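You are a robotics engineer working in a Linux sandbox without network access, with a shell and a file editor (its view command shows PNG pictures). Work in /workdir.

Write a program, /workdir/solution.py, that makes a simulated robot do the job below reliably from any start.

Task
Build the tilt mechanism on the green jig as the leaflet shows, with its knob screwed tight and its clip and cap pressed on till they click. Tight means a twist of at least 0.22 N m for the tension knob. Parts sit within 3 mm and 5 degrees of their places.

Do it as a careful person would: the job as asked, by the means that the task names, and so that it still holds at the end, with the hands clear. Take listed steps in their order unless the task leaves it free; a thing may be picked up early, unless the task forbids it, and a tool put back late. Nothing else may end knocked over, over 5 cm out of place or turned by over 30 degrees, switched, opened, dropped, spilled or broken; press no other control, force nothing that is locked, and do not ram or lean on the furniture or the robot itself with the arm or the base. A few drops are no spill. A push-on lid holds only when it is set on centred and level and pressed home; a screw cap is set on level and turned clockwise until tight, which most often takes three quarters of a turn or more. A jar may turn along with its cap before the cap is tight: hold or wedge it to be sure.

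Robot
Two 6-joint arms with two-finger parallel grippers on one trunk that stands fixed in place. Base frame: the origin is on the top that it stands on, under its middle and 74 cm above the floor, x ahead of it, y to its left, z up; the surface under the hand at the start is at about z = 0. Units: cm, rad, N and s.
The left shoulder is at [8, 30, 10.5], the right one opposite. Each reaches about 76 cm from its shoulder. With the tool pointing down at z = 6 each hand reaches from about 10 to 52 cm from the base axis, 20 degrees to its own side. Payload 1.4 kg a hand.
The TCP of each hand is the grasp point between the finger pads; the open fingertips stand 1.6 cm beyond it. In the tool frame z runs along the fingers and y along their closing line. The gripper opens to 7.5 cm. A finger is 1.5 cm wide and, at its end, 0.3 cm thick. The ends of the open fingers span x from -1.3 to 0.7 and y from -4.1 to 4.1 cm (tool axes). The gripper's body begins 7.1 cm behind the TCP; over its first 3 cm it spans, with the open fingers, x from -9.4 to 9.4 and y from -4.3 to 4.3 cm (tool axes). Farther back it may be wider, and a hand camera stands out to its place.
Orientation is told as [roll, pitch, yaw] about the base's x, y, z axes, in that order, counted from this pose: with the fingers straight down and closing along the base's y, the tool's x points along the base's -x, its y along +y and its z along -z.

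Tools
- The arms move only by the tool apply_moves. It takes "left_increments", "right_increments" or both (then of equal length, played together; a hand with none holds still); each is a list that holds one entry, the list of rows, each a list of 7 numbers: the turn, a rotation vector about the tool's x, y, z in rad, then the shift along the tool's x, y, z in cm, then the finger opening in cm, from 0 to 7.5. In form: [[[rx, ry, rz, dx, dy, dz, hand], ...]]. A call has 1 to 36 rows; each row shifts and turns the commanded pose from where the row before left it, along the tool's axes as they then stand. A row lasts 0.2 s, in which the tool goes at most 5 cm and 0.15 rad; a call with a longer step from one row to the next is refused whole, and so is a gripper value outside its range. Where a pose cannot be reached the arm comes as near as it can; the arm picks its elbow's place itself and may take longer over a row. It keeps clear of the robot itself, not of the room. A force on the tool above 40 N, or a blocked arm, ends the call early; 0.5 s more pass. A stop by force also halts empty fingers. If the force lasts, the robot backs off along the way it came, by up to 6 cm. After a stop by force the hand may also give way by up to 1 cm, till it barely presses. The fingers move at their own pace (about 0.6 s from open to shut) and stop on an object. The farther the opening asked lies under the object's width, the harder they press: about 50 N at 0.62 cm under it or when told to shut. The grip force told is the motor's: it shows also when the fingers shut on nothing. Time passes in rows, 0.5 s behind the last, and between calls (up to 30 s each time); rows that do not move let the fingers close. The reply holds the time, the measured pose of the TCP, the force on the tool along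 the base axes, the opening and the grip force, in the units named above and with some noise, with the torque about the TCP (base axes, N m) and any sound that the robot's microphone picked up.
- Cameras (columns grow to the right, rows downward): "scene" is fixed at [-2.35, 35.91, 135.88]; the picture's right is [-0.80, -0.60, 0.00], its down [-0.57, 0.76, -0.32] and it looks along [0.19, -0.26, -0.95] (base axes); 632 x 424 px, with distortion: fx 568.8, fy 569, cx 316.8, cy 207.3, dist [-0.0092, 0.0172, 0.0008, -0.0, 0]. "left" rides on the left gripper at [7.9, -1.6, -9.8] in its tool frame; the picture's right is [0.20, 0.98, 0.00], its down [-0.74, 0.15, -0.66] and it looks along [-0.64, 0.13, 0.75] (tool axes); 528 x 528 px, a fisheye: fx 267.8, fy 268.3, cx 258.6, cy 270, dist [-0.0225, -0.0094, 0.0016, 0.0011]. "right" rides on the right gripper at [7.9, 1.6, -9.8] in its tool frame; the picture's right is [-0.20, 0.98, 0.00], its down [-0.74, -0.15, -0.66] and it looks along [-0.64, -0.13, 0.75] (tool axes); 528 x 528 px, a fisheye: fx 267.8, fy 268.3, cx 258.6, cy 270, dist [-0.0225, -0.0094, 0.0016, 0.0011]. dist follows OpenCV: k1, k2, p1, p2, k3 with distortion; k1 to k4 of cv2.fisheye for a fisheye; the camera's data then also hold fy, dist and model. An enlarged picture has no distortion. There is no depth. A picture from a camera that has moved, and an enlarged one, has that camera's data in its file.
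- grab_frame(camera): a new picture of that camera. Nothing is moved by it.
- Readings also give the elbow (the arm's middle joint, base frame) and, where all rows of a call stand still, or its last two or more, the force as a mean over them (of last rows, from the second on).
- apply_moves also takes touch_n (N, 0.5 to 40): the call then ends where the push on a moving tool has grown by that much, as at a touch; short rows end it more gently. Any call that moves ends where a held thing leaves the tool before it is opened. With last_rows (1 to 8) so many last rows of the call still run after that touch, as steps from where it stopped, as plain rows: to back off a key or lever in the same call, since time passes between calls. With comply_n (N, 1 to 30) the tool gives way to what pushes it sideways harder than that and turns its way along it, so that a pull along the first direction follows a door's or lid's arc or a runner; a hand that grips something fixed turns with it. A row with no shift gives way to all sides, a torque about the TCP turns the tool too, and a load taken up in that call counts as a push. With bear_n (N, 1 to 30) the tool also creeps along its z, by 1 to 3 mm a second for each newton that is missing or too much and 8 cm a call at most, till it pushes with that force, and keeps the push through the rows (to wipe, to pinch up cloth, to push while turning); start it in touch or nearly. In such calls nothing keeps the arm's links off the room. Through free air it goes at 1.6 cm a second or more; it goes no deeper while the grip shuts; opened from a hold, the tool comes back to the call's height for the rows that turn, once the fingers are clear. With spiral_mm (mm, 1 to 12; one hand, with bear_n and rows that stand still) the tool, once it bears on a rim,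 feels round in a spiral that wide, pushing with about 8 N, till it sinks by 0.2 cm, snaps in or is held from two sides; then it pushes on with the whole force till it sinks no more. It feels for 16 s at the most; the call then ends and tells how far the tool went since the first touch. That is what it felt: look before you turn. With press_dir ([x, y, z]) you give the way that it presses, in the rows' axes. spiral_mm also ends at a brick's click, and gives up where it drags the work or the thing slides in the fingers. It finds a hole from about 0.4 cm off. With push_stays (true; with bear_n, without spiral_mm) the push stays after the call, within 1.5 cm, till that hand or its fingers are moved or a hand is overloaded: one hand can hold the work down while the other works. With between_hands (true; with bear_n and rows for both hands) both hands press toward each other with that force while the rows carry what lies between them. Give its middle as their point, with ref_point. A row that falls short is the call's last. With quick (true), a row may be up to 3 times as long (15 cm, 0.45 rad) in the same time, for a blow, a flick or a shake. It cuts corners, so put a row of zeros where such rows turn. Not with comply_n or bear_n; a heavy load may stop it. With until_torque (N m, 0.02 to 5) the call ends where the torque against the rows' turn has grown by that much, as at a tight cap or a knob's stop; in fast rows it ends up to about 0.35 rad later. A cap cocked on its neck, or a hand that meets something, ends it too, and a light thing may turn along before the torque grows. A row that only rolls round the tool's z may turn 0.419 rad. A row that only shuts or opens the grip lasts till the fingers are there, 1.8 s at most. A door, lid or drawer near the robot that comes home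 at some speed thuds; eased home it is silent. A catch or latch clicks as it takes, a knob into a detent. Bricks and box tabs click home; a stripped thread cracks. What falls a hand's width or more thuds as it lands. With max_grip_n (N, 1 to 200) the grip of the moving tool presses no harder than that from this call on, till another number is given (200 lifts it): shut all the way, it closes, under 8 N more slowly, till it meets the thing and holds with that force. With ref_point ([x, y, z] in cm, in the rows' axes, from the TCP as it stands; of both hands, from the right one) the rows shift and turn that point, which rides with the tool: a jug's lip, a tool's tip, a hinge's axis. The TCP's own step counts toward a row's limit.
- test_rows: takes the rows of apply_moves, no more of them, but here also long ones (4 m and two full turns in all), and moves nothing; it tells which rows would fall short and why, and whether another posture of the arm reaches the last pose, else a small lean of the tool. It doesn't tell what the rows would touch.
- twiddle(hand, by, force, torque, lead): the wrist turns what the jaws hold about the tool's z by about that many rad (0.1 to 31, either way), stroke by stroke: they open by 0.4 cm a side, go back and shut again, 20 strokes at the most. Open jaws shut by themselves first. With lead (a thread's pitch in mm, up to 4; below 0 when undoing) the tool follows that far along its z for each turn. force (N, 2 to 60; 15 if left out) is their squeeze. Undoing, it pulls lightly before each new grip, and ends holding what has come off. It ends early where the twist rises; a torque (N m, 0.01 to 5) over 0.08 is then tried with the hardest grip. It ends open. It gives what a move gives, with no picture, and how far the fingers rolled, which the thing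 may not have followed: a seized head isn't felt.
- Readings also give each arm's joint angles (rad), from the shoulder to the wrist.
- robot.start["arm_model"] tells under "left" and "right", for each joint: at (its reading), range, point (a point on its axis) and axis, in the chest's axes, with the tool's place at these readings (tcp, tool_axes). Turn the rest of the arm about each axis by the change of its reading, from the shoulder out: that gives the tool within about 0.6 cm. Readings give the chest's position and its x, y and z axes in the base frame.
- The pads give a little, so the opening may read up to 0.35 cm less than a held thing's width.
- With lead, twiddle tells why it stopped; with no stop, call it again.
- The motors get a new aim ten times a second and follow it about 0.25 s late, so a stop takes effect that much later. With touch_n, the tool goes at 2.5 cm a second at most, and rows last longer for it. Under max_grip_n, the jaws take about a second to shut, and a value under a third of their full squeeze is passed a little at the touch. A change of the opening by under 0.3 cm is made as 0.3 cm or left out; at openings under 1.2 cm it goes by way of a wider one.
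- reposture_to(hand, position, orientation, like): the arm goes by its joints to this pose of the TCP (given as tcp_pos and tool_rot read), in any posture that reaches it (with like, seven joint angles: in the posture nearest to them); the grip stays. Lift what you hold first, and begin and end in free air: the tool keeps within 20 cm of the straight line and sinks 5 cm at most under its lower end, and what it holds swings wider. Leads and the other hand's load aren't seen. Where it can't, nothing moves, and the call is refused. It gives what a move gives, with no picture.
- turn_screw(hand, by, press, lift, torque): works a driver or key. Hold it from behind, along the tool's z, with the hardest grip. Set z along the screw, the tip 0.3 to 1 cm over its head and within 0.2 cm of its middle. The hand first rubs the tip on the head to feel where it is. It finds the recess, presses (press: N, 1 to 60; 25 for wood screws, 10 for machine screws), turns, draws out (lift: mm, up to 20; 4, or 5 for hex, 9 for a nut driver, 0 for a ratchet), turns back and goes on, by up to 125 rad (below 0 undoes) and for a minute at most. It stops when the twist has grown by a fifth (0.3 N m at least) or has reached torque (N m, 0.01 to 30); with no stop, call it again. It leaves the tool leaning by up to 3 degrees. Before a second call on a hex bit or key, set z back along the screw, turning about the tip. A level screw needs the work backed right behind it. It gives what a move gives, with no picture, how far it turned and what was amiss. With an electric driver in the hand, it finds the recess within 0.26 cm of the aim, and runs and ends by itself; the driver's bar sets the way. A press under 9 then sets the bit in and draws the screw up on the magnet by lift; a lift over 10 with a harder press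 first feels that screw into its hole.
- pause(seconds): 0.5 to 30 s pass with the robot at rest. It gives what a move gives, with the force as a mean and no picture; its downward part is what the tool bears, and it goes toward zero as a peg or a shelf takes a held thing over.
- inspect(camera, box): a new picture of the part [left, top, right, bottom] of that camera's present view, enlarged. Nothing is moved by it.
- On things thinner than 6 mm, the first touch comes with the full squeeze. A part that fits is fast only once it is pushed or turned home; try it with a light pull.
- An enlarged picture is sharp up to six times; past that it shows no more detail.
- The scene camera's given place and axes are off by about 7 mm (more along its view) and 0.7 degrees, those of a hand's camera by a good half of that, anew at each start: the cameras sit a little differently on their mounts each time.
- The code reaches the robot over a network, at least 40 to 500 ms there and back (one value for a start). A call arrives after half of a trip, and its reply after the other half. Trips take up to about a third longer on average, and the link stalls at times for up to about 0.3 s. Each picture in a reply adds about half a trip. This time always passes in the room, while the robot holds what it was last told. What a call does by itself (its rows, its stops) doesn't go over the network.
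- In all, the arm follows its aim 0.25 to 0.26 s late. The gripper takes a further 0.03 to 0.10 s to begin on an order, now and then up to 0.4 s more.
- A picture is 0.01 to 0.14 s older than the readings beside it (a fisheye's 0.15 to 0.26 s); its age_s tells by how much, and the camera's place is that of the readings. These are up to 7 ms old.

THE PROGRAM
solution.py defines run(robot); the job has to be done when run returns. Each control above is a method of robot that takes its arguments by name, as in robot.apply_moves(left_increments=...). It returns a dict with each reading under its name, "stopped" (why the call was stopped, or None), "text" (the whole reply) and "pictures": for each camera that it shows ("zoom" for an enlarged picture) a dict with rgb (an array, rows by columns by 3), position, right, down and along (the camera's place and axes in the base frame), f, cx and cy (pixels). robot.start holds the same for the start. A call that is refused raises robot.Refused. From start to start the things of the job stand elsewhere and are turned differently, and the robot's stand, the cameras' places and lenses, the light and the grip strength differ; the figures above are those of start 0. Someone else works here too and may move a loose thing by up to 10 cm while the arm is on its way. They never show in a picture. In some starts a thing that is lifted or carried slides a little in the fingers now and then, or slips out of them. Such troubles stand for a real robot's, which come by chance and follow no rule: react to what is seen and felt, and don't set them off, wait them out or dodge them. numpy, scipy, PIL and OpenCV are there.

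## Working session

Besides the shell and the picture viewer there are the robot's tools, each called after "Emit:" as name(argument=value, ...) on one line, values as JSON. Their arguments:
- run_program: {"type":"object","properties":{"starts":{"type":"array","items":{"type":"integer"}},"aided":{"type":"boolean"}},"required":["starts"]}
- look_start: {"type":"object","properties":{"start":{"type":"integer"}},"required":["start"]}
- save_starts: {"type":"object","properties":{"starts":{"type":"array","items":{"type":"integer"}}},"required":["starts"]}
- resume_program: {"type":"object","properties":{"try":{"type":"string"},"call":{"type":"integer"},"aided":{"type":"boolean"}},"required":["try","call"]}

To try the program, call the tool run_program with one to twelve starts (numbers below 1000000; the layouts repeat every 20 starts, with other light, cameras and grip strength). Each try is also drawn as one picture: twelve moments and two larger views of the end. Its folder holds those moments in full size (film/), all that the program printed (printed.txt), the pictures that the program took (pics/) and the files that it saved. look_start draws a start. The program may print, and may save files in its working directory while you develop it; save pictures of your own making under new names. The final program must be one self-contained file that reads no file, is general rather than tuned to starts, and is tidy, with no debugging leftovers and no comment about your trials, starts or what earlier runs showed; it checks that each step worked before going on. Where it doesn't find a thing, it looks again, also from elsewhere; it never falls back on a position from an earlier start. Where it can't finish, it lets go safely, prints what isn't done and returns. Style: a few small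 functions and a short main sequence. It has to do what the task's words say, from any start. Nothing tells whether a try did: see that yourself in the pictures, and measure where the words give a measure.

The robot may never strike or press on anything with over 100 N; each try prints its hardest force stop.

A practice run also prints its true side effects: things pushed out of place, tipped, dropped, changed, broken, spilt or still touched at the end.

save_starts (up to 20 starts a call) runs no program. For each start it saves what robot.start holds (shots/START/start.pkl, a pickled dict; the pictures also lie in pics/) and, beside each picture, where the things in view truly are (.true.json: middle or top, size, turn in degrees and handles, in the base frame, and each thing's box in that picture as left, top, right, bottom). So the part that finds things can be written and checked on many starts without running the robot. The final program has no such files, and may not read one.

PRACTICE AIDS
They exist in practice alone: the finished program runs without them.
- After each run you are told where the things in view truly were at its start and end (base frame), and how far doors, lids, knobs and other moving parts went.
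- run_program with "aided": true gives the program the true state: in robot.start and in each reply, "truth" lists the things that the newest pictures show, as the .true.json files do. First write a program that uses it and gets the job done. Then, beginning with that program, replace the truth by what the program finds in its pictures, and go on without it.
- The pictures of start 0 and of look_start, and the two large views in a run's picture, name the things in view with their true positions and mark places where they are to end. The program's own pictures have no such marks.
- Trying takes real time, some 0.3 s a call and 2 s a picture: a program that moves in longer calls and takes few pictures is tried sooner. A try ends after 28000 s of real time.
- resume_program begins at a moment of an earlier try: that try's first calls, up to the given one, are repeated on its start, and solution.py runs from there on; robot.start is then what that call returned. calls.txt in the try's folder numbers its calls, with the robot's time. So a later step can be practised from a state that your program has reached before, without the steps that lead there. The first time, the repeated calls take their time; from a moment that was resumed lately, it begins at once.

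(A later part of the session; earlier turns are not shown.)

```bash
cd /workdir; ls runs/003_start2 runs/003_start2/pics; head -3 runs/003_start2/printed.txt; cat runs/003_start2/calls.txt; python3 - <<'E'
import cv2,glob,numpy as np
fs=sorted(glob.glob('runs/003_start2/pics/*zoom*.png'))
ims=[cv2.resize(cv2.imread(f),(632,424)) for f in fs]
cv2.imwrite('pics/leaf.png',np.vstack([np.hstack(ims[1:3]),np.hstack(ims[3:5]),np.hstack(ims[5:7])]))
cv2.imwrite('pics/parts.png',np.vstack([np.hstack([ims[0],ims[7]]),np.hstack(ims[8:10])]))
E
```

```text
runs/003_start2:
calls.txt
film
film.png
pics
printed.txt
solution.py

runs/003_start2/pics:
000_left.json
000_left.png
000_right.json
000_right.png
000_scene.json
000_scene.png
001_zoom.json
001_zoom.png
002_zoom.json
002_zoom.png
003_zoom.json
003_zoom.png
004_zoom.json
004_zoom.png
005_zoom.json
005_zoom.png
006_zoom.json
006_zoom.png
007_zoom.json
007_zoom.png
008_zoom.json
008_zoom.png
009_zoom.json
009_zoom.png
010_zoom.json
010_zoom.png
['Refused', '__class__', '__delattr__', '__dict__', '__dir__', '__doc__', '__eq__', '__firstlineno__', '__format__', '__ge__', '__getattr__', '__getattribute__', '__getstate__', '__gt__', '__hash__', '__init__', '__init_subclass__', '__le__', '__lt__', '__module__', '__ne__', '__new__', '__reduce__', '__reduce_ex__', '__repr__', '__setattr__', '__sizeof__', '__static_attributes__', '__str__', '__subclasshook__', '__weakref__', '_answer', '_n', 'start']
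{'position': array([-11.8 ,  17.04, 138.24]), 'right': array([-0.0814, -0.9967,  0.    ]), 'down': array([-0.9287,  0.0759, -0.363 ]), 'along': array([ 0.3618, -0.0296, -0.9318]), 'f': 1914.8, 'cx': 271.4, 'cy': 563.7, 'age_s': 0.032, 'rgb': (421, 632, 3)} dict_keys(['stopped', 'text', '3.37 times; it has an f, cx and cy of its own', 'pictures'])
3.37 times; it has an f, cx and cy of its own
1 0.2 s inspect
2 0.6 s inspect
3 1.0 s inspect
4 1.5 s inspect
5 1.9 s inspect
6 2.4 s inspect
7 2.9 s inspect
8 3.5 s inspect
9 3.9 s inspect
10 4.4 s inspect
```

View /workdir/pics/leaf.png

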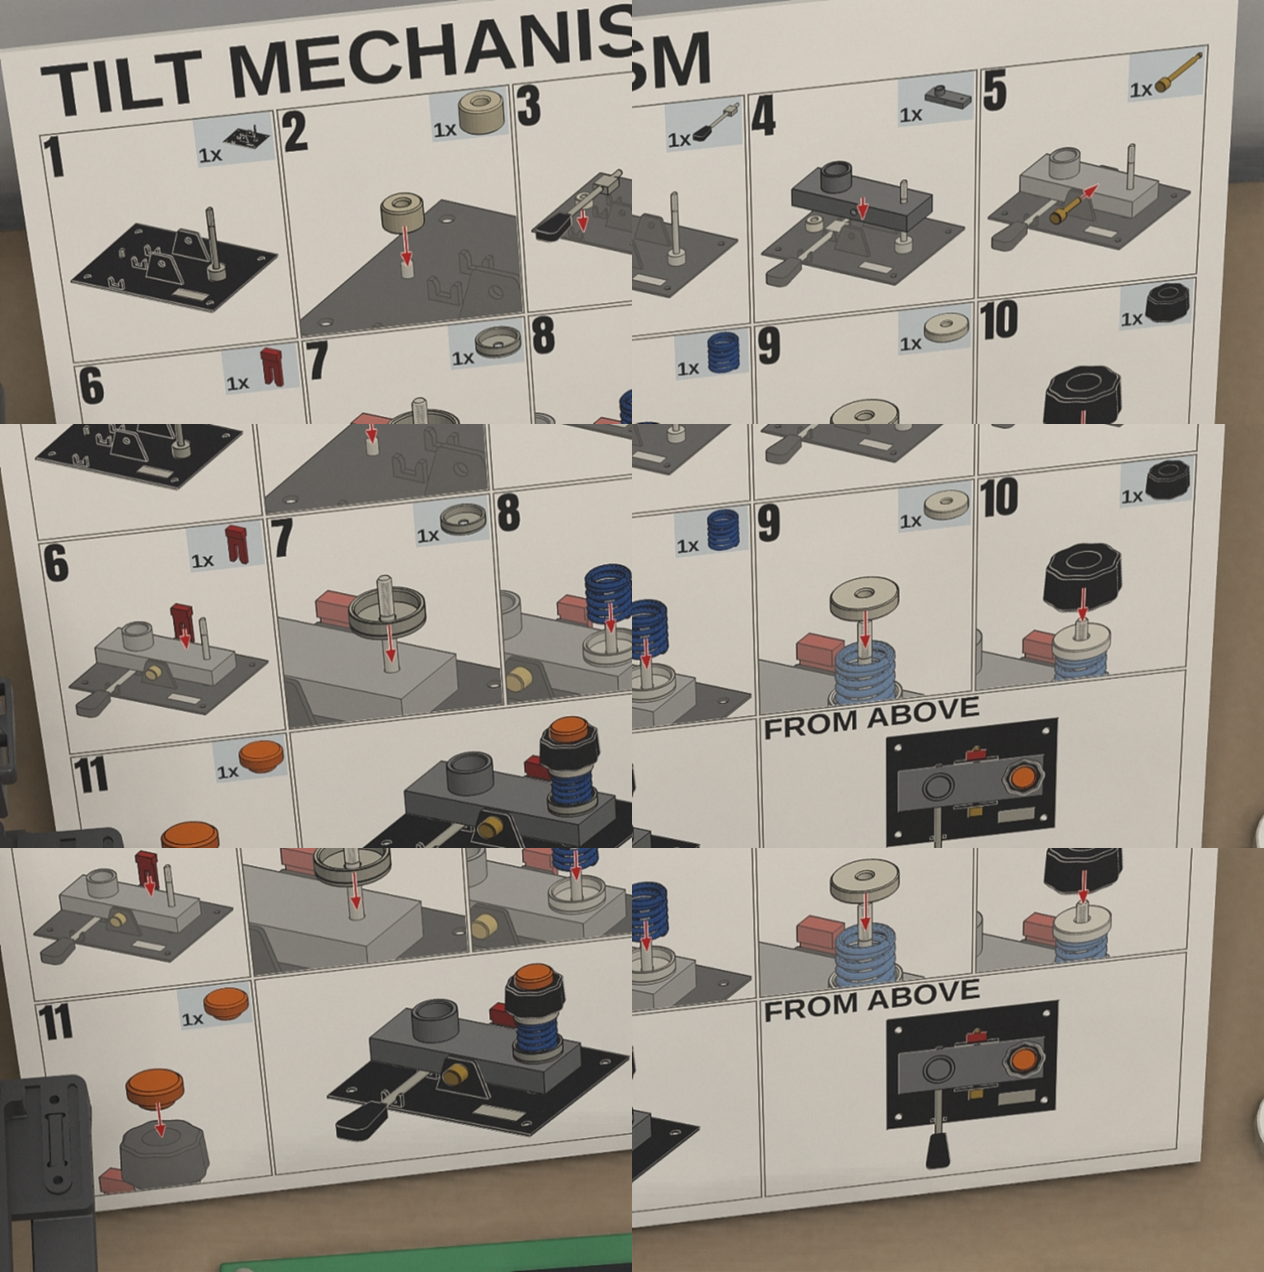

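View /workdir/pics/parts.png

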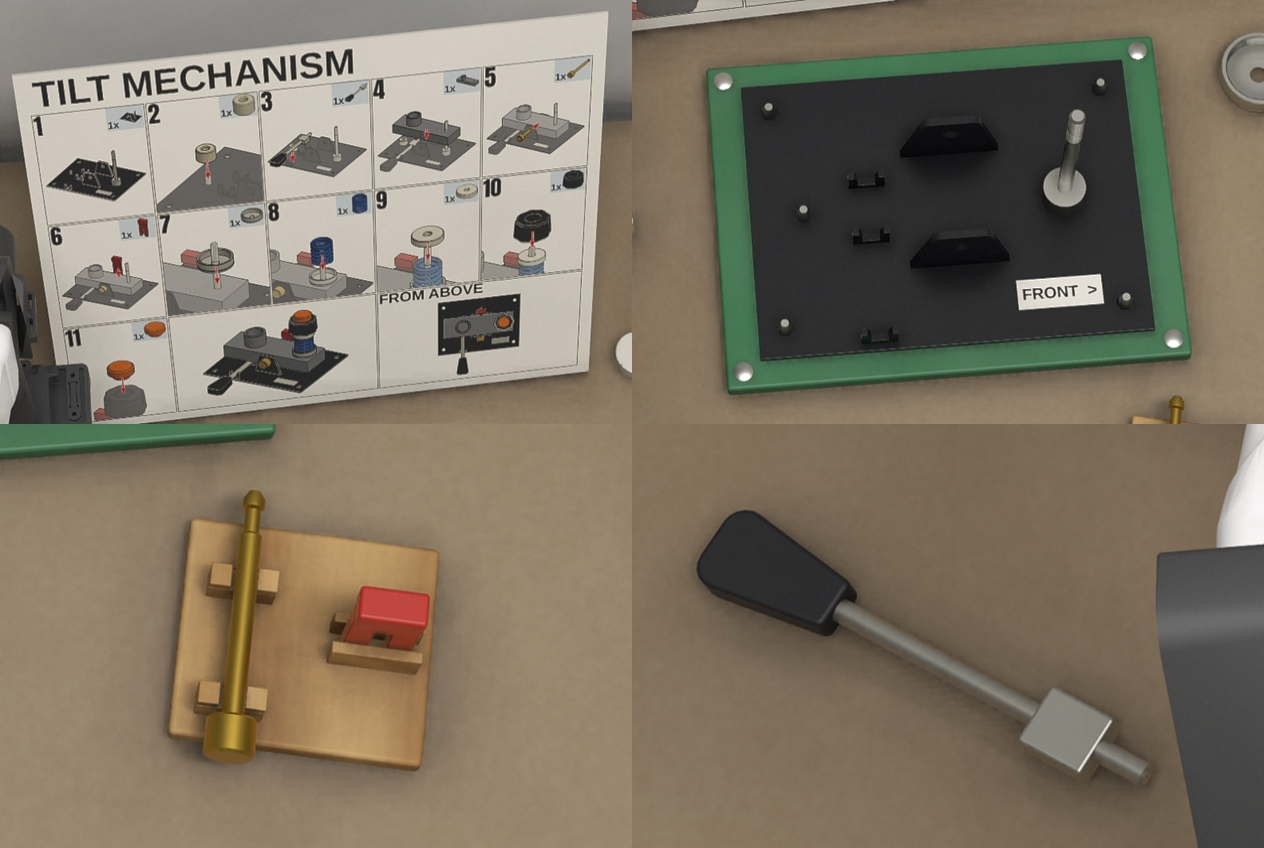

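```bash
cd /workdir; cat > solution.py <<'E'
import numpy as np, time
def show(r,h='right'):
    print(r['time'],r[h+'_tcp_pos'],r[h+'_tool_rot'],r[h+'_ft_force'],r[h+'_grip_width'],r[h+'_joint angles'],list(r['pictures']),r['stopped'])
def run(robot):
    t=time.time()
    r=robot.apply_moves(right_increments=[[[0,0,0,0,0,-2,7.5]]*3])
    print(r['text'],time.time()-t); show(r)
    for i in range(3):
        r=robot.apply_moves(right_increments=[[[0,0,0,0,0,0,7.5]]]); show(r)
    for i in range(6):
        r=robot.apply_moves(right_increments=[[[0,0,0,0,0.1,0,7.5]]]); show(r)
    for i in range(6):
        r=robot.apply_moves(right_increments=[[[0,0,0,0,-0.1,0,7.5]]]); show(r)
    for i in range(5):
        r=robot.apply_moves(right_increments=[[[0,0,0,0,0,0.2,7.5]]]); show(r)
    r=robot.apply_moves(right_increments=[[[0,0,0,0,3,0,7.5]]*9]); show(r)
    print(time.time()-t)
    r=robot.pause(seconds=1); show(r); print(r['text'])
    r=robot.grab_frame(camera='right'); print(r['text'])
    for box in [(0,0,528,528),(132,132,396,396),(20,20,220,220),(200,200,320,320)]:
        r=robot.inspect(camera='right',box=list(box))
        print({k:(v if k!='rgb' else v.shape) for k,v in r['pictures']['zoom'].items()},r['text'])
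    r=robot.test_rows(right_increments=[[[0,0,0,0,0,-30,7.5],[0,0,2,0,0,0,7.5],[0,0,2,0,0,0,7.5]]]); print(r)
    print(time.time()-t)
E
```

```text
(no output)
```

Emit:
run_program(starts=[0], aided=true)

```text
start 0: the program ran to its end; ended at 22 s after 29 calls; force stops 0; side effects: none; picture: runs/004_start0/film.png
truly, at the start (base frame, cm): rubber stop middle [30.2, 16.3, 0.7], turned -146.0 degrees; height lever middle [27.5, 36.7, 0.7], turned -161.0 degrees; rocker housing middle [49.9, 32.4, 2.6], turned 78.0 degrees; pivot pin middle [34.2, -20.2, 2.6], turned -101.0 degrees; spring cup middle [21.8, -9.9, 0.6], turned -140.0 degrees; tension spring middle [9.6, -15.9, 2.0], turned -120.0 degrees; thrust disc middle [27.1, -36.6, 0.5], turned -142.0 degrees; pin clip middle [33.4, -24.9, 3.8], turned -101.0 degrees; tension knob middle [47.5, -23.8, 1.5], turned 35.0 degrees; knob cap middle [22.3, -1.3, 0.9], turned 166.0 degrees; pin rest middle [33.9, -22.6, 1.4], turned -101.0 degrees; mounting plate middle [41.4, -2.0, 6.6], turned -90.0 degrees; stock box middle [69.9, 45.0, 4.5], turned -87.0 degrees; stock box middle [68.9, -48.0, 5.0], turned -92.0 degrees; tilt mechanism leaflet middle [65.0, -2.6, 13.3], turned -92.0 degrees
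truly, at the end (base frame, cm): rubber stop middle [30.2, 16.3, 0.7], turned -146.0 degrees; height lever middle [27.5, 36.7, 0.7], turned -161.0 degrees; rocker housing middle [49.9, 32.4, 2.6], turned 78.0 degrees; pivot pin middle [34.2, -20.2, 2.6], turned -101.0 degrees; spring cup middle [21.8, -9.9, 0.6], turned -140.0 degrees; tension spring middle [9.6, -15.9, 2.0], turned -120.0 degrees; thrust disc middle [27.1, -36.6, 0.5], turned -142.0 degrees; pin clip middle [33.4, -24.9, 3.8], turned -101.0 degrees; tension knob middle [47.5, -23.8, 1.5], turned 35.0 degrees; knob cap middle [22.3, -1.3, 0.9], turned 166.0 degrees; pin rest middle [33.9, -22.6, 1.4], turned -101.0 degrees; mounting plate middle [41.4, -2.0, 6.6], turned -90.0 degrees; tilt mechanism leaflet middle [65.0, -2.6, 13.3], turned -92.0 degrees; stock box middle [69.9, 45.0, 4.5], turned -87.0 degrees
 0.0165]), 'down': array([ 0.7289, -0.1589,  0.666 ]), 'along': array([ 0.6552, -0.1203, -0.7459]), 'f': 1128.2, 'cx': 257.6, 'cy': 309.0, 'age_s': 0.197, 'rgb': (528, 528, 3)} 4.21 times; it has an f, cx and cy of its own
{'stopped': None, 'text': 'right hand would fall short: row 1, 2, 3 (row 1: joint 4 at its end (1 is at the shoulder); short by 30.0 cm and 0.0 rad; no clear posture reaches the last pose from here)', 'right hand would fall short': 'row 1, 2, 3 (row 1: joint 4 at its end (1 is at the shoulder); short by 30.0 cm and 0.0 rad; no clear posture reaches the last pose from here)', 'truth': [{'name': 'rubber stop', 'centre': [30.2, 16.3, 0.7], 'size': [2.2, 2.2, 1.5], 'yaw': -146.0, 'tilt': 0, 'foot_top_z': [0.0, 1.5]}, {'name': 'height lever', 'centre': [27.5, 36.7, 0.7], 'size': [2.9, 17.1, 1.4], 'yaw': -161.0, 'tilt': 0, 'foot_top_z': [0.0, 1.4]}, {'name': 'rocker housing', 'centre':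 [49.9, 32.4, 2.6], 'size': [17.4, 5.6, 5.2], 'yaw': 78.0, 'tilt': 0, 'foot_top_z': [0.0, 5.2]}, {'name': 'pivot pin', 'centre': [34.2, -20.2, 2.6], 'size': [1.8, 1.8, 9.7], 'yaw': -101.0, 'tilt': 90, 'foot_top_z': [1.5, 3.6]}, {'name': 'spring cup', 'centre': [21.8, -9.9, 0.6], 'size': [4.2, 4.2, 1.2], 'yaw': -140.0, 'tilt': 0, 'foot_top_z': [0.0, 1.2]}, {'name': 'tension spring', 'centre': [9.6, -15.9, 2.0], 'size': [3.4, 3.4, 4.0], 'yaw': -120.0, 'tilt': 0, 'foot_top_z': [0.0, 4.0]}, {'name': 'thrust disc', 'centre': [27.1, -36.6, 0.5], 'size': [3.8, 3.8, 0.9], 'yaw': -142.0, 'tilt': 0, 'foot_top_z': [0.0, 0.9]}, {'name': 'pin clip', 'centre': [33.4, -24.9, 3.8], 'size': [2.4, 1.2, 5.6], 'yaw': -101.0, 'tilt': 0, 'foot_top_z': [1.0, 6.6]}, {'name': 'tension knob', 'centre': [47.5, -23.8, 1.5], 'size': [5.0, 5.0, 3.0], 'yaw': 35.0, 'tilt': 0, 'foot_top_z': [0.0, 3.0]}, {'name': 'knob cap', 'centre': [22.3, -1.3, 0.9], 'size': [3.2, 3.2, 1.8], 'yaw': 166.0, 'tilt': 0, 'foot_top_z': [0.0, 1.8]}, {'name': 'pin rest', 'centre': [33.9, -22.6, 1.4], 'size': [9.0, 8.0, 2.7], 'yaw': -101.0, 'tilt': 0, 'foot_top_z': [0.0, 2.7]}, {'name': 'mounting plate', 'centre': [41.4, -2.0, 6.6], 'size': [20.4, 15.2, 11.1], 'yaw': -90.0, 'tilt': 0, 'foot_top_z': [1.0, 12.1]}, {'name': 'tilt mechanism leaflet', 'centre': [65.0, -2.6, 13.3], 'size': [42.0, 19.3, 26.5], 'yaw': -92.0, 'tilt': 0, 'foot_top_z': [0.0, 26.5]}, {'name': 'stock box', 'centre': [69.9, 45.0, 4.5], 'size': [17.0, 13.0, 9.0], 'yaw': -87.0, 'tilt': 0, 'foot_top_z': [0.0, 9.0]}], 'pictures': {}}
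11.871243953704834
```

```bash
cd /workdir; cut -c1-330 runs/004_start0/printed.txt; ls runs/004_start0/pics | tr '\n' ' '; python3 - <<'E'
import cv2,glob,numpy as np
fs=sorted(glob.glob('runs/004_start0/pics/*.png'))[-5:]
ims=[cv2.resize(cv2.imread(f),(528,528)) for f in fs]+[np.zeros((528,528,3),np.uint8)]
cv2.imwrite('pics/a.png',np.vstack([np.hstack(ims[:3]),np.hstack(ims[3:6])]))
E
```

```text
time: 1.0
left_tcp_pos: [39.78, 29.72, 13.18]
left_tool_rot: [-0.007, -0.004, 0.004]
left_ft_force: [0.7, -0.3, 0.5]
left_wrist_torque: [0.02, 0.03, 0.0]
left_grip_width: 7.5
left_gripper_force: 0.0
left_joint angles: [0.003, 0.433, 0.0, 1.269, 1.436, 1.564, 0.007]
left_elbow: [19.09, 29.9, 34.51]
right_tcp_pos: [39.92, -29.73, 15.45]
right_tool_rot: [0.005, -0.007, -0.004]
right_ft_force: [-5.0, 0.1, -1.9]
right_wrist_torque: [-0.01, 0.03, 0.02]
right_grip_width: 7.5
right_gripper_force: 0.1
right_joint angles: [0.003, 0.449, 0.0, 1.154, 1.531, 1.566, 0.007]
right_elbow: [19.4, -29.9, 34.29]
right hand out of reach, approached as far as the arm can: row 2 (row 2: joint 4 at its end (1 is at the shoulder); short by 1.6 cm and 0.0 rad)
right joints allow a turn about the tool's z of: [2.094, -2.094]
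chest position: [-0.0, -0.01, 10.51]
chest axes: [[1.0, 0.0, 0.0], [0.0, 1.0, 0.0], [0.0, 0.0, 1.0]] 0.3521556854248047
1.0 [39.92, -29.73, 15.45] [0.005, -0.007, -0.004] [-5.0, 0.1, -1.9] 7.5 [0.003, 0.449, 0.0, 1.154, 1.531, 1.566, 0.007] [] None
1.8 [39.92, -29.73, 15.45] [0.005, -0.007, -0.004] [-3.8, -0.9, -2.9] 7.5 [0.003, 0.449, 0.0, 1.154, 1.531, 1.566, 0.007] [] None
2.6 [39.92, -29.73, 15.45] [0.005, -0.009, -0.004] [-4.0, 0.6, -1.0] 7.5 [0.003, 0.449, 0.0, 1.154, 1.531, 1.566, 0.007] [] None
3.5 [39.93, -29.73, 15.46] [0.005, -0.009, -0.004] [-2.9, 0.0, -2.8] 7.5 [0.003, 0.449, 0.0, 1.154, 1.531, 1.566, 0.007] [] None
4.3 [39.83, -29.67, 15.4] [0.005, -0.005, -0.001] [5.0, 0.0, 2.9] 7.5 [0.005, 0.447, 0.0, 1.159, 1.531, 1.566, 0.009] [] None
5.1 [39.74, -29.6, 15.33] [0.005, -0.002, 0.0] [4.4, 0.2, 2.1] 7.5 [0.007, 0.447, 0.0, 1.162, 1.531, 1.566, 0.009] [] None
5.9 [39.82, -29.48, 15.41] [0.005, -0.005, 0.0] [-4.3, -0.7, -2.9] 7.5 [0.01, 0.447, 0.0, 1.157, 1.532, 1.566, 0.012] [] None
6.8 [39.83, -29.48, 15.42] [0.005, -0.005, 0.0] [-1.7, -0.7, -1.0] 7.5 [0.01, 0.447, 0.0, 1.157, 1.532, 1.566, 0.01] [] None
7.6 [39.84, -29.32, 15.4] [0.005, -0.005, 0.0] [-2.9, -0.9, -2.1] 7.5 [0.016, 0.449, 0.0, 1.157, 1.531, 1.566, 0.016] [] None
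8.4 [39.85, -29.22, 15.4] [0.007, -0.005, 0.0] [-2.4, 0.5, -1.2] 7.5 [0.017, 0.449, 0.0, 1.157, 1.531, 1.566, 0.017] [] None
9.2 [39.77, -29.28, 15.35] [0.005, -0.002, -0.002] [4.3, -0.9, 1.3] 7.5 [0.016, 0.447, 0.0, 1.161, 1.531, 1.566, 0.017] [] None
10.0 [39.76, -29.38, 15.35] [0.005, -0.002, -0.005] [3.7, -0.3, 0.6] 7.5 [0.012, 0.447, 0.0, 1.161, 1.531, 1.566, 0.017] [] None
10.9 [39.76, -29.47, 15.37] [0.005, -0.002, -0.005] [2.6, 0.0, 1.1] 7.5 [0.01, 0.447, 0.0, 1.161, 1.531, 1.566, 0.017] [] None
11.7 [39.76, -29.47, 15.37] [0.005, -0.002, -0.007] [2.6, 0.5, -0.4] 7.5 [0.01, 0.447, 0.0, 1.161, 1.531, 1.566, 0.017] [] None
12.5 [39.75, -29.53, 15.37] [0.005, -0.004, -0.007] [3.2, 1.1, 0.0] 7.5 [0.009, 0.447, 0.0, 1.161, 1.531, 1.566, 0.016] [] None
13.3 [39.82, -29.69, 15.4] [0.005, -0.004, -0.007] [-1.5, 0.4, -1.4] 7.5 [0.003, 0.447, 0.0, 1.159, 1.532, 1.566, 0.012] [] None
14.1 [39.77, -29.75, 15.27] [0.005, -0.002, -0.007] [4.8, 0.1, 2.8] 7.5 [0.003, 0.447, 0.0, 1.166, 1.527, 1.566, 0.01] [] None
15.0 [39.78, -29.78, 15.04] [0.005, -0.002, -0.007] [4.0, 0.0, 2.3] 7.5 [0.002, 0.445, 0.0, 1.176, 1.518, 1.566, 0.01] [] None
15.8 [39.72, -29.76, 14.85] [0.005, 0.0, -0.007] [5.3, -0.6, 2.2] 7.5 [0.003, 0.443, 0.0, 1.187, 1.511, 1.566, 0.01] [] None
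16.6 [39.77, -29.78, 14.71] [0.005, 0.0, -0.007] [4.9, 0.0, 1.8] 7.5 [0.002, 0.443, 0.0, 1.194, 1.504, 1.566, 0.01] [] None
17.4 [39.69, -29.84, 14.4] [0.005, 0.0, -0.007] [5.6, -0.1, 2.0] 7.5 [0.0, 0.438, 0.0, 1.213, 1.492, 1.566, 0.009] [] None
19.2 [39.6, -14.69, 14.26] [0.012, -0.014, 0.004] [-6.1, -2.5, -2.3] 7.5 [0.38, 0.557, 0.0, 1.038, 1.531, 1.564, 0.375] [] None
7.321978569030762
20.9 [39.61, -14.68, 14.26] [0.012, -0.014, 0.004] [-4.9, -2.8, -2.8] 7.5 [0.38, 0.557, 0.0, 1.038, 1.531, 1.564, 0.375] [] None
time: 20.9
left_tcp_pos: [39.77, 29.73, 13.18]
left_tool_rot: [-0.007, -0.002, 0.004]
left_ft_force: [0.0, -1.3, 0.1]
left_mean force: [0.45, -0.41, -0.03]
left_wrist_torque: [-0.05, 0.03, -0.02]
left_grip_width: 7.5
left_gripper_force: 0.0
left_joint angles: [0.003, 0.433, 0.0, 1.269, 1.436, 1.564, 0.007]
left_elbow: [19.09, 29.9, 34.51]
right_tcp_pos: [39.61, -14.68, 14.26]
right_tool_rot: [0.012, -0.014, 0.004]
right_ft_force: [-4.9, -2.8, -2.8]
right_mean force: [-4.96, -2.2, -2.35]
right_wrist_torque: [0.02, -0.02, 0.04]
right_grip_width: 7.5
right_gripper_force: 0.0
right_joint angles: [0.38, 0.557, 0.0, 1.038, 1.531, 1.564, 0.375]
right_elbow: [20.81, -24.11, 32.9]
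chest position: [-0.0, -0.01, 10.51]
chest axes: [[1.0, 0.0, 0.0], [0.0, 1.0, 0.0], [0.0, 0.0, 1.0]]
taken
{'position': array([ 31.63, -13.27,  23.93]), 'right': array([0.1987, 0.9799, 0.0165]), 'down': array([ 0.729 , -0.1589,  0.6659]), 'along': array([ 0.6552, -0.1203, -0.7459]), 'f': 123.1, 'cx': 263.8, 'cy': 263.8, 'age_s': 0.199, 'rgb': (528, 528, 3)} 0.46 times; it has an f, cx and cy of its own
{'position': array([ 31.63, -13.27,  23.93]), 'right': array([0.1987, 0.9799, 0.0165]), 'down': array([ 0.7289, -0.1589,  0.6659]), 'along': array([ 0.6552, -0.1203, -0.7459]), 'f': 432.6, 'cx': 250.4, 'cy': 278.7, 'age_s': 0.18, 'rgb': (528, 528, 3)} 1.62 times; it has an f, cx and cy of its own
{'position': array([ 31.63, -13.27,  23.93]), 'right': array([0.1987, 0.9799, 0.0165]), 'down': array([ 0.7289, -0.1589,  0.666 ]), 'along': array([ 0.6552, -0.1203, -0.7459]), 'f': 264.4, 'cx': 566.7, 'cy': 566.7, 'age_s': 0.183, 'rgb': (528, 528, 3)} 0.99 times; it has an f, cx and cy of its own
{'position': array([ 31.63, -13.27,  23.93]), 'right': array([0.1987, 0.9799, 0.0165]), 'down': array([ 0.7289, -0.1589,  0.666 ]), 'along': array([ 0.6552, -0.1203, -0.7459]), 'f': 1128.2, 'cx': 257.6, 'cy': 309.0, 'age_s': 0.197, 'rgb': (528, 528, 3)} 4.21 times; it has an f, cx and cy of its own
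{'stopped': None, 'text': 'right hand would fall short: row 1, 2, 3 (row 1: joint 4 at its end (1 is at the shoulder); short by 30.0 cm and 0.0 rad; no clear posture reaches the last pose from here)', 'right hand would fall short': 'row 1, 2, 3 (row 1: joint 4 at its end (1 is at the shoulder); short by 30.0 cm and 0.0 rad; no c
11.871243953704834
000_left.json 000_left.png 000_right.json 000_right.png 000_scene.json 000_scene.png 027_right.json 027_right.png 028_zoom.json 028_zoom.png 029_zoom.json 029_zoom.png 030_zoom.json 030_zoom.png 031_zoom.json 031_zoom.png 
```

View /workdir/pics/a.png

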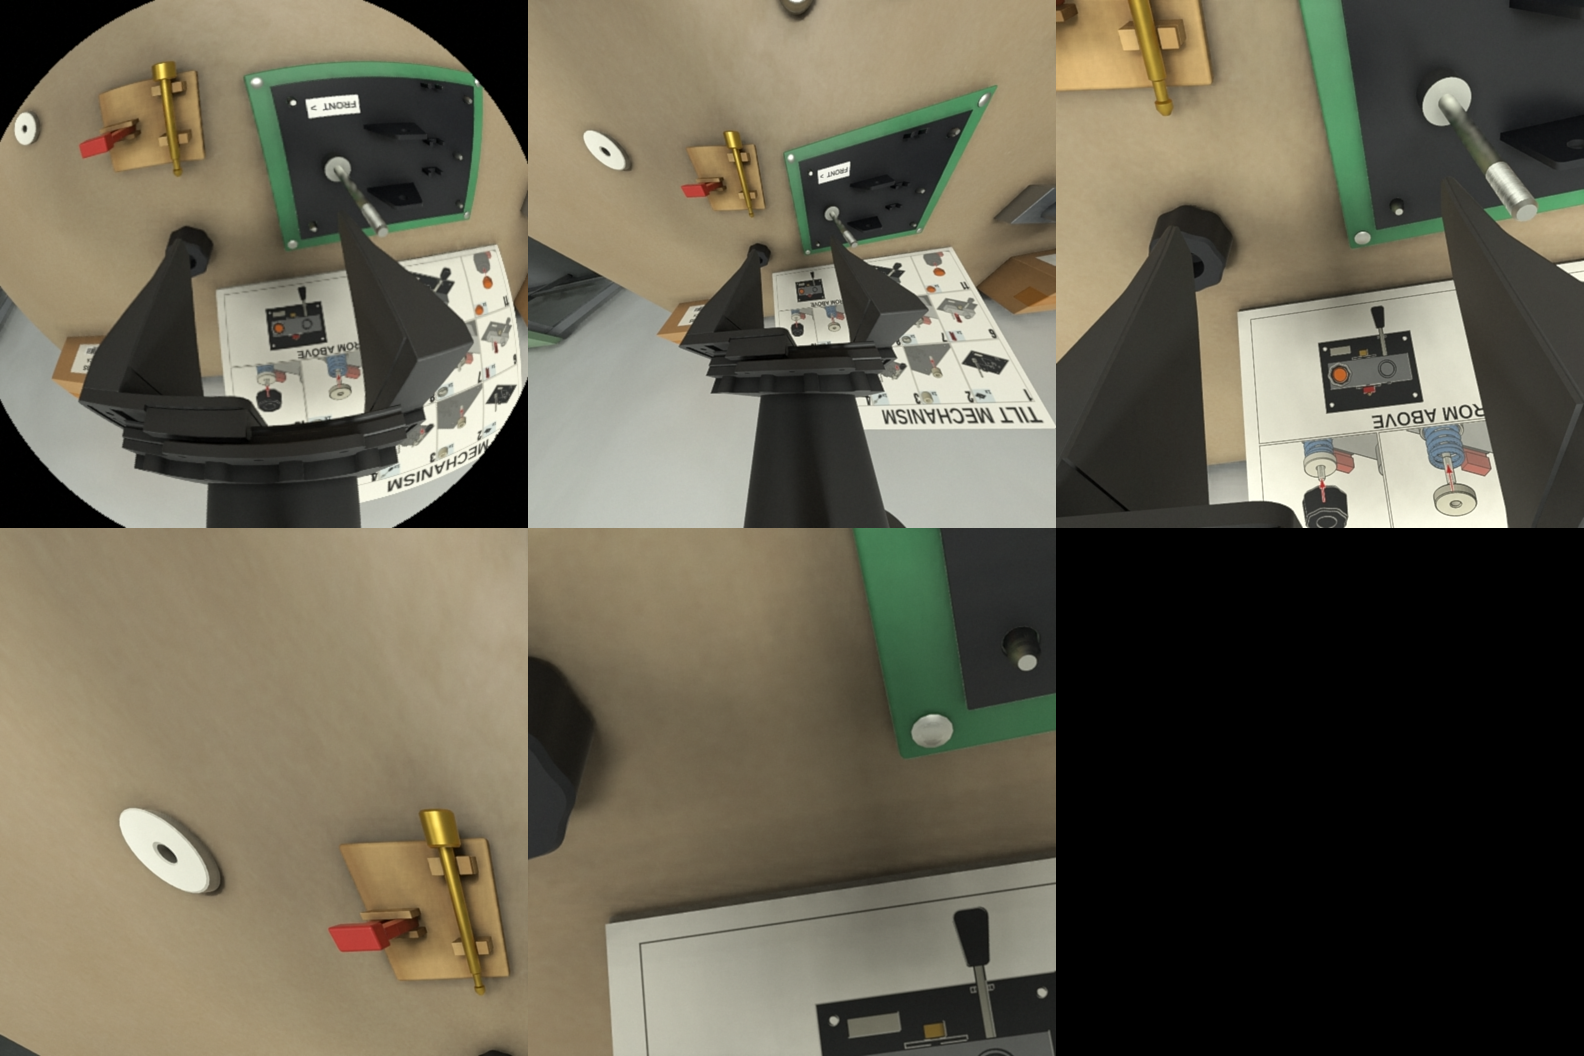

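```bash
mkdir -p /workdir/dev; cd /workdir/dev; cat > kin.py <<'E'
import numpy as np, pickle
from scipy.spatial.transform import Rotation as Rot
def rot(v):
    v=np.asarray(v,float); a=np.linalg.norm(v)
    if a<1e-12: return np.eye(3)
    k=v/a; K=np.array([[0,-k[2],k[1]],[k[2],0,-k[0]],[-k[1],k[0],0]])
    return np.eye(3)+np.sin(a)*K+(1-np.cos(a))*K@K
DOWN=np.diag([-1.,1,-1])
class Kin:
    def __init__(s,start,h):
        m=start['arm_model'][h]; idx=[0,1,3,4,5,6]
        s.at=np.array(m['at'])[idx]; s.lim=np.array(m['range'])[idx]
        c=np.array(start['chest position'])
        s.pt=np.array(m['point'])[idx]+c; s.ax=np.array(m['axis'])[idx]
        s.ax/=np.linalg.norm(s.ax,axis=1)[:,None]
        s.tcp=np.array(m['tcp'])+c; s.R0=np.array(m['tool_axes']).T
    def fk(s,q):
        R=np.eye(3); t=np.zeros(3); P=[];A=[]
        for i in range(6):
            P.append(R@s.pt[i]+t); A.append(R@s.ax[i])
            Ri=rot(s.ax[i]*(q[i]-s.at[i]))
            t=R@(s.pt[i]-Ri@s.pt[i])+t; R=R@Ri
        p=R@s.tcp+t; P=np.array(P);A=np.array(A)
        J=np.vstack([np.cross(A,p-P).T,A.T])
        return p,R@s.R0,J,P,A
    def ik(s,p,R,q=None):
        q=s.at.copy() if q is None else q.copy()
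        for i in range(60):
            pp,RR,J,_,_=s.fk(q)
            e=np.r_[p-pp,20*Rot.from_matrix(R@RR.T).as_rotvec()]
            if np.linalg.norm(e)<1e-3: return q,True
            J[3:]*=20
            dq=np.linalg.solve(J.T@J+1.0*np.eye(6),J.T@e); q+=dq*min(1,0.4/np.abs(dq).max())
        return q,False
    def margin(s,q): return np.minimum(q-s.lim[:,0],s.lim[:,1]-q)
if __name__=='__main__':
    st=pickle.load(open('../shots/0/start.pkl','rb')); K=Kin(st,'right')
    for pitch in [0,0.1,0.2,0.35,0.5]:
      for yaw in [0,np.pi/2,2.0]:
        out=[]
        for r in [10,14,18,22,26,30,35,40,45,50,55,60,65]:
            zs=[]
            q=None
            for z in np.arange(0,36,1.):
                R=rot([0,-pitch,0])@rot([0,0,yaw])@DOWN
                qq,ok=K.ik(np.array([6+r,-30,z]),R,q)
                if ok: q=qq
                if ok and K.margin(qq)[:5].min()>0: zs.append(z)
            out.append(f'{r}:{int(min(zs))}-{int(max(zs))}' if zs else f'{r}:x')
        print(pitch,round(yaw,2),' '.join(out))
E
python3 kin.py
```

```text
0 0 10:0-14 14:0-16 18:0-17 22:0-18 26:0-17 30:0-16 35:0-14 40:0-11 45:0-5 50:x 55:x 60:x 65:x
0 1.57 10:0-12 14:0-15 18:0-16 22:0-17 26:0-18 30:0-17 35:0-16 40:0-14 45:0-10 50:0-3 55:x 60:x 65:x
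0 2.0 10:0-11 14:0-14 18:0-16 22:0-17 26:0-17 30:0-17 35:0-17 40:0-15 45:0-12 50:0-6 55:x 60:x 65:x
0.1 0 10:0-16 14:0-18 18:0-19 22:0-20 26:0-20 30:0-19 35:0-17 40:0-14 45:0-9 50:x 55:x 60:x 65:x
0.1 1.57 10:0-13 14:0-16 18:0-18 22:0-19 26:0-20 30:0-20 35:0-19 40:0-17 45:0-14 50:0-9 55:x 60:x 65:x
0.1 2.0 10:0-12 14:0-15 18:0-17 22:0-19 26:0-20 30:0-20 35:0-20 40:0-18 45:0-16 50:0-11 55:0-3 60:x 65:x
0.2 0 10:0-17 14:0-19 18:0-21 22:0-22 26:0-22 30:0-22 35:0-20 40:0-18 45:0-13 50:0-6 55:x 60:x 65:x
0.2 1.57 10:0-14 14:0-18 18:0-20 22:0-22 26:0-22 30:0-23 35:0-22 40:0-21 45:0-18 50:0-13 55:0-4 60:x 65:x
0.2 2.0 10:0-12 14:0-17 18:0-19 22:0-21 26:0-23 30:0-23 35:0-23 40:0-22 45:0-19 50:0-16 55:0-9 60:x 65:x
0.35 0 10:0-19 14:0-22 18:0-24 22:0-25 26:0-26 30:0-26 35:0-25 40:0-23 45:0-19 50:0-13 55:0-2 60:x 65:x
0.35 1.57 10:0-15 14:0-20 18:0-23 22:0-25 26:0-26 30:0-27 35:0-27 40:0-26 45:0-23 50:0-19 55:0-13 60:0-0 65:x
0.35 2.0 10:0-12 14:0-19 18:0-23 22:0-25 26:0-27 30:0-27 35:0-28 40:0-27 45:0-25 50:0-22 55:0-16 60:0-7 65:x
0.5 0 10:0-22 14:0-25 18:0-27 22:0-29 26:0-29 30:0-30 35:0-29 40:0-27 45:0-24 50:0-19 55:0-11 60:x 65:x
0.5 1.57 10:0-14 14:0-23 18:0-27 22:0-29 26:0-31 30:0-31 35:0-31 40:0-30 45:0-28 50:0-25 55:0-19 60:0-11 65:x
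0.5 2.0 10:0-9 14:0-21 18:0-26 22:0-29 26:0-31 30:0-32 35:0-32 40:0-32 45:0-30 50:0-27 55:0-22 60:0-15 65:0-2
```

```bash
cd /workdir/dev; cat > base.py <<'E'
import numpy as np, cv2, pickle, time
from scipy.spatial.transform import Rotation
DOWN=np.diag([-1.,1,-1])
def rot(v):
    return cv2.Rodrigues(np.asarray(v,float))[0]
def rotvec(R): return Rotation.from_matrix(R).as_rotvec()
def pose(R=None,p=(0,0,0)):
    T=np.eye(4); T[:3,3]=p
    if R is not None: T[:3,:3]=R
    return T
inv=np.linalg.inv
def apply(T,P): return np.asarray(P,float)@T[:3,:3].T+T[:3,3]
def tool(p,yaw=0,pitch=0,roll=0): return pose(rot([0,0,yaw])@rot([0,-pitch,0])@rot([roll,0,0])@DOWN,p)
def cam_pose(pic):
    R=np.array([pic['right'],pic['down'],pic['along']]).T
    u,_,vt=np.linalg.svd(R); return pose(u@vt,pic['position'])
def project(pic,P):
    P=np.atleast_2d(P); m=pic.get('model')
    if m=='fisheye':
        r=np.hypot(P[:,0],P[:,1])+1e-9; t=np.arctan2(r,P[:,2]); k=pic['dist']
        xy=P[:,:2]*(t*(1+k[0]*t**2+k[1]*t**4+k[2]*t**6+k[3]*t**8)/r)[:,None]
    else:
        xy=P[:,:2]/np.maximum(P[:,2:],1e-3)
        if m=='radial':
            k1,k2,p1,p2,k3=pic['dist']; x,y=xy.T; r2=x*x+y*y; g=1+k1*r2+k2*r2**2+k3*r2**3
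            xy=np.c_[x*g+2*p1*x*y+p2*(r2+2*x*x),y*g+p1*(r2+2*y*y)+2*p2*x*y]
    return xy*[pic['f'],pic.get('fy',pic['f'])]+[pic['cx'],pic['cy']]
class Arm:
    def __init__(s,robot,h):
        s.robot=robot; s.h=h; st=robot.start
        m=ARM[h] if 'arm_model' not in st else st['arm_model'][h]; idx=[0,1,3,4,5,6]
        s.at=np.array(m['at'])[idx]; s.lim=np.array(m['range'])[idx]
        c=np.array([0,0,10.5])
        s.pt=np.array(m['point'])[idx]+c; s.ax=np.array(m['axis'])[idx]
        s.ax/=np.linalg.norm(s.ax,axis=1)[:,None]
        u,_,vt=np.linalg.svd(np.array(m['tool_axes']).T)
        s.T0=pose(u@vt,np.array(m['tcp'])+c)
        s.read(st); s.grip=7.5; s.raw=st['pictures'].get(h)
    def read(s,r):
        h=s.h; s.r=r
        s.T=pose(Rotation.from_euler('xyz',r[h+'_tool_rot']).as_matrix()@DOWN,r[h+'_tcp_pos'])
        s.q=np.array(r[h+'_joint angles'])[[0,1,3,4,5,6]]; s.F=np.array(r[h+'_ft_force']); s.w=r[h+'_grip_width']
    def fk(s,q):
        T=np.eye(4); P=[];A=[]
        for i in range(6):
            P.append(apply(T,s.pt[i])); A.append(T[:3,:3]@s.ax[i])
            Ri=rot(s.ax[i]*(q[i]-s.at[i])); T=T@pose(Ri,s.pt[i]-Ri@s.pt[i])
        T=T@s.T0; P=np.array(P);A=np.array(A)
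        return T,np.vstack([np.cross(A,T[:3,3]-P).T,A.T])
    def ik(s,T,q=None):
        q=s.at.copy() if q is None else q.copy()
        for i in range(60):
            TT,J=s.fk(q)
            e=np.r_[T[:3,3]-TT[:3,3],20*rotvec(T[:3,:3]@TT[:3,:3].T)]
            if np.linalg.norm(e)<1e-3: return q,np.minimum(q-s.lim[:,0],s.lim[:,1]-q).min()
            J[3:]*=20
            dq=np.linalg.solve(J.T@J+1.0*np.eye(6),J.T@e); q+=dq*min(1,0.4/np.abs(dq).max())
        return q,-1
    def rows(s,Ts,T=None):
        T=s.T if T is None else T; out=[]
        for N in Ts:
            D=inv(T)@N; out.append([*rotvec(D[:3,:3]),*D[:3,3],s.grip]); T=N
        return [[float(v) for v in r] for r in out]
    def send(s,rows,**kw):
        for i in range(0,len(rows),36):
            r=s.robot.apply_moves(**{s.h+'_increments':[rows[i:i+36]]},**kw); s.read(r)
            if r['stopped']: print('STOP',r['stopped']); break
            if 'out of reach' in r['text']: print([l for l in r['text'].split('\n') if 'reach' in l])
        return r
    def joint_to(s,T):
        q,m=s.ik(T,s.q)
        if m<0: print('unreachable',s.h,T[:3,3],m); return False
        q0=s.ik(s.T,s.q)[0]
        n=1
        while True:
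            Ts=[s.fk(q0+(q-q0)*k/n)[0] for k in range(1,n+1)]
            rows=np.array(s.rows(Ts))
            if np.linalg.norm(rows[:,:3],axis=1).max()<0.13 and np.linalg.norm(rows[:,3:6],axis=1).max()<3.5: break
            n+=1
        s.send(rows.tolist()); return True
    def line_to(s,T,step=2.0,**kw):
        d=T[:3,3]-s.T[:3,3]; w=rotvec(T[:3,:3]@s.T[:3,:3].T)
        n=int(max(np.linalg.norm(d)/step,np.linalg.norm(w)/0.12))+1
        return s.send(s.rows([pose(rot(w*k/n)@s.T[:3,:3],s.T[:3,3]+d*k/n) for k in range(1,n+1)]),**kw)
    def fingers(s,w,**kw):
        s.grip=w; return s.send([[0,0,0,0,0,0,w]],**kw)
    def camT(s):
        st=s.robot.start
        return s.T@MOUNT[s.h]
def mount(sg):
    al=np.array([-0.6435,0.1310*sg,0.7541]); ri=np.array([0.2030*sg,0.9792,0.0]); ri-=al*(al@ri); al/=np.linalg.norm(al); ri/=np.linalg.norm(ri)
    return pose(np.array([ri,np.cross(al,ri),al]).T,[7.9,-1.6*sg,-9.8])
MOUNT={'left':mount(1),'right':mount(-1)}
FISH=dict(f=267.8,fy=268.3,cx=258.6,cy=270.0,dist=[-0.0225,-0.0094,0.0016,0.0011],model='fisheye')
LOG=[]
def snap(robot,arm,tag,box=None,cam=None):
    cam=cam or arm.h
    if box is None: p=robot.grab_frame(camera=cam)['pictures'][cam]
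    else: p=robot.inspect(camera=cam,box=[int(round(b)) for b in box])['pictures']['zoom']
    LOG.append(dict(tag=tag,cam=cam,pic=p,T=arm.T.copy(),q=arm.q.copy(),w=arm.w,F=arm.F.copy(),h=arm.h))
    return p
def zoom(robot,arm,tag,P,rad,pic=None):
    """zoom about world point"""
    C=cam_pose(pic) if pic is not None else arm.camT()
    Pc=apply(inv(C),P); uv=project(FISH,Pc)[0]; r=max(22,268*rad/np.linalg.norm(Pc))
    uv=np.clip(uv,r,528-r)
    return snap(robot,arm,tag,[uv[0]-r,uv[1]-r,uv[0]+r,uv[1]+r])
def save(name='log.pkl'): pickle.dump(LOG,open(name,'wb'))
def truth(r,name):
    return [t for t in r['truth'] if t['name']==name][0]
E
cat > e1.py <<'E'
def run(robot):
    R=Arm(robot,'right'); L=Arm(robot,'left')
    J=np.array([41.4,-2,1.4])
    snap(robot,R,'scene',[205,108,335,228],'scene')
    R.joint_to(tool([36,-25,19],0.3,0.35))
    views=[([40,-3,19],0,0.35),([44,-3,16.5],0.5,0.3),([40,-1,16.5],1.2,0.2),([41,-3,16.5],1.57,0.25),([40,-4,17],2.1,0.2),([38,-6,17],-0.6,0.3),([36,-4,17],-1.2,0.3),([34,-2,16],0,0.1),([30,-2,16],0,0.5)]
    for i,(p,y,pt) in enumerate(views):
        # keep some outward lean
        T=tool(p,y,pt)
        for k in range(8):
            if R.ik(T,R.q)[1]>0.03: break
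            T[:3,:3]=rot(-0.07*np.array([-0.6,0.8,0]))@T[:3,:3]
        if not R.joint_to(T): continue
        robot.pause(seconds=0.5)
        p=snap(robot,R,f'v{i}raw')
        zoom(robot,R,f'v{i}all',J,13,p)
        zoom(robot,R,f'v{i}mid',J+[0,2,1],5.5,p)
        zoom(robot,R,f'v{i}stud',J+[0,-6.5,5],6.5,p)
    R.joint_to(tool([30,-2,20],0,0.5))
    R.joint_to(tool([34,-22,16],0,0.3))
    for i,(p,y,pt) in enumerate([([36,-22,10],0,0.1),([36,-22,11],1.3,0.1),([36,-22,11],-1.3,0.1),([30,-22,10],0,0.5)]):
        R.joint_to(tool(p,y,pt)); robot.pause(seconds=0.5)
        p=snap(robot,R,f'p{i}raw'); zoom(robot,R,f'p{i}rest',[33.9,-22.6,3],6.5,p)
    save()
E
cat > mk.sh <<'E'
#!/bin/bash
cat "$@" > /workdir/solution.py
E
chmod +x mk.sh; ./mk.sh base.py e1.py; python3 - <<'E'
import pickle,sys
sys.path.insert(0,'/workdir/dev')
from base import *
class Rb: pass
for s in range(3):
  rb=Rb(); rb.start=pickle.load(open(f'/workdir/shots/{s}/start.pkl','rb'))
  for h in ['left','right']:
    a=Arm(rb,h); print(np.round(inv(a.T)@cam_pose(rb.start['pictures'][h]),4)[:3].ravel())
print(np.round(MOUNT['left'],4))
E
```

```text
[ 2.0280e-01 -7.3660e-01 -6.4530e-01  7.9448e+00  9.7920e-01  1.5310e-01
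  1.3290e-01 -1.5655e+00  9.0000e-04 -6.5880e-01  7.5230e-01 -9.8682e+00]
[-2.0230e-01 -7.3700e-01 -6.4490e-01  7.8267e+00  9.7930e-01 -1.5340e-01
 -1.3190e-01  1.5875e+00 -1.7000e-03 -6.5820e-01  7.5280e-01 -9.7779e+00]
[ 2.0440e-01 -7.3720e-01 -6.4400e-01  7.8857e+00  9.7890e-01  1.5440e-01
  1.3400e-01 -1.7555e+00  7.0000e-04 -6.5780e-01  7.5320e-01 -9.8350e+00]
[-2.0230e-01 -7.3770e-01 -6.4410e-01  7.8597e+00  9.7930e-01 -1.5290e-01
 -1.3250e-01  1.6321e+00 -7.0000e-04 -6.5760e-01  7.5340e-01 -9.7936e+00]
[ 2.0170e-01 -7.3860e-01 -6.4320e-01  7.8094e+00  9.7940e-01  1.5210e-01
  1.3260e-01 -1.7000e+00 -1.0000e-04 -6.5670e-01  7.5410e-01 -9.8665e+00]
[-2.0390e-01 -7.3760e-01 -6.4370e-01  7.8524e+00  9.7900e-01 -1.5440e-01
 -1.3310e-01  1.6242e+00 -1.2000e-03 -6.5730e-01  7.5360e-01 -9.8046e+00]
[[ 2.015e-01 -7.384e-01 -6.435e-01  7.900e+00]
 [ 9.795e-01  1.531e-01  1.310e-01 -1.600e+00]
 [ 1.800e-03 -6.567e-01  7.541e-01 -9.800e+00]
 [ 0.000e+00  0.000e+00  0.000e+00  1.000e+00]]
```

Emit:
run_program(starts=[0])

```text
start 0: the program ran to its end; ended at 58 s after 74 calls; force stops 0; side effects: none; picture: runs/005_start0/film.png
truly, at the start (base frame, cm): rubber stop middle [30.2, 16.3, 0.7], turned -146.0 degrees; height lever middle [27.5, 36.7, 0.7], turned -161.0 degrees; rocker housing middle [49.9, 32.4, 2.6], turned 78.0 degrees; pivot pin middle [34.2, -20.2, 2.6], turned -101.0 degrees; spring cup middle [21.8, -9.9, 0.6], turned -140.0 degrees; tension spring middle [9.6, -15.9, 2.0], turned -120.0 degrees; thrust disc middle [27.1, -36.6, 0.5], turned -142.0 degrees; pin clip middle [33.4, -24.9, 3.8], turned -101.0 degrees; tension knob middle [47.5, -23.8, 1.5], turned 35.0 degrees; knob cap middle [22.3, -1.3, 0.9],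 turned 166.0 degrees; pin rest middle [33.9, -22.6, 1.4], turned -101.0 degrees; mounting plate middle [41.4, -2.0, 6.6], turned -90.0 degrees; stock box middle [69.9, 45.0, 4.5], turned -87.0 degrees; stock box middle [68.9, -48.0, 5.0], turned -92.0 degrees; tilt mechanism leaflet middle [65.0, -2.6, 13.3], turned -92.0 degrees
truly, at the end (base frame, cm): rubber stop middle [30.2, 16.3, 0.7], turned -146.0 degrees; height lever middle [27.5, 36.7, 0.7], turned -161.0 degrees; rocker housing middle [49.9, 32.4, 2.6], turned 78.0 degrees; pivot pin middle [34.2, -20.2, 2.6], turned -101.0 degrees; spring cup middle [21.8, -9.9, 0.6], turned -140.0 degrees; tension spring middle [9.6, -15.9, 2.0], turned -120.0 degrees; thrust disc middle [27.1, -36.6, 0.5], turned -142.0 degrees; pin clip middle [33.4, -24.9, 3.8], turned -101.0 degrees; tension knob middle [47.5, -23.8, 1.5], turned 35.0 degrees; knob cap middle [22.3, -1.3, 0.9], turned 166.0 degrees; pin rest middle [33.9, -22.6, 1.4], turned -101.0 degrees; mounting plate middle [41.4, -2.0, 6.6], turned -90.0 degrees; stock box middle [69.9, 45.0, 4.5], turned -87.0 degrees; tilt mechanism leaflet middle [65.0, -2.6, 13.3], turned -92.0 degrees
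```

```bash
cd /workdir; ls runs/005_start0; cat runs/005_start0/printed.txt; cat > dev/view.py <<'E'
import pickle,sys,cv2,numpy as np,re,glob
def load(run,name='log.pkl'):
    return pickle.load(open(glob.glob(f'/workdir/runs/{int(run):03d}_*/**/{name}',recursive=True)[0],'rb'))
def montage(ims,out,cols=3,size=528,tags=None):
    o=[]
    for i,im in enumerate(ims):
        h,w=im.shape[:2]; k=size/max(h,w); im=cv2.resize(im,None,fx=k,fy=k,interpolation=cv2.INTER_AREA if k<1 else cv2.INTER_CUBIC)
        c=np.zeros((size,size,3),np.uint8); c[:im.shape[0],:im.shape[1]]=im[:size,:size]
        if tags: cv2.putText(c,tags[i],(4,16),0,0.5,(255,0,255),1,cv2.LINE_AA)
        o.append(c)
    while len(o)%cols: o.append(np.zeros_like(o[0]))
    cv2.imwrite(out,np.vstack([np.hstack(o[i:i+cols]) for i in range(0,len(o),cols)])[:,:,::-1])
def gam(im,g=0.6): return (255*(im/255.)**g).astype(np.uint8)
if __name__=='__main__':
    L=load(sys.argv[1]); S=[e for e in L if re.search(sys.argv[2],e['tag'])]
    montage([gam(e['pic']['rgb'],0.7) for e in S],'/workdir/pics/a.png',int(sys.argv[3]) if len(sys.argv)>3 else 3,int(sys.argv[4]) if len(sys.argv)>4 else 528,[e['tag'] for e in S])
E
python3 dev/view.py 5 'mid' 3 480
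```

```text
calls.txt
film
film.png
log.pkl
pics
printed.txt
solution.py
```

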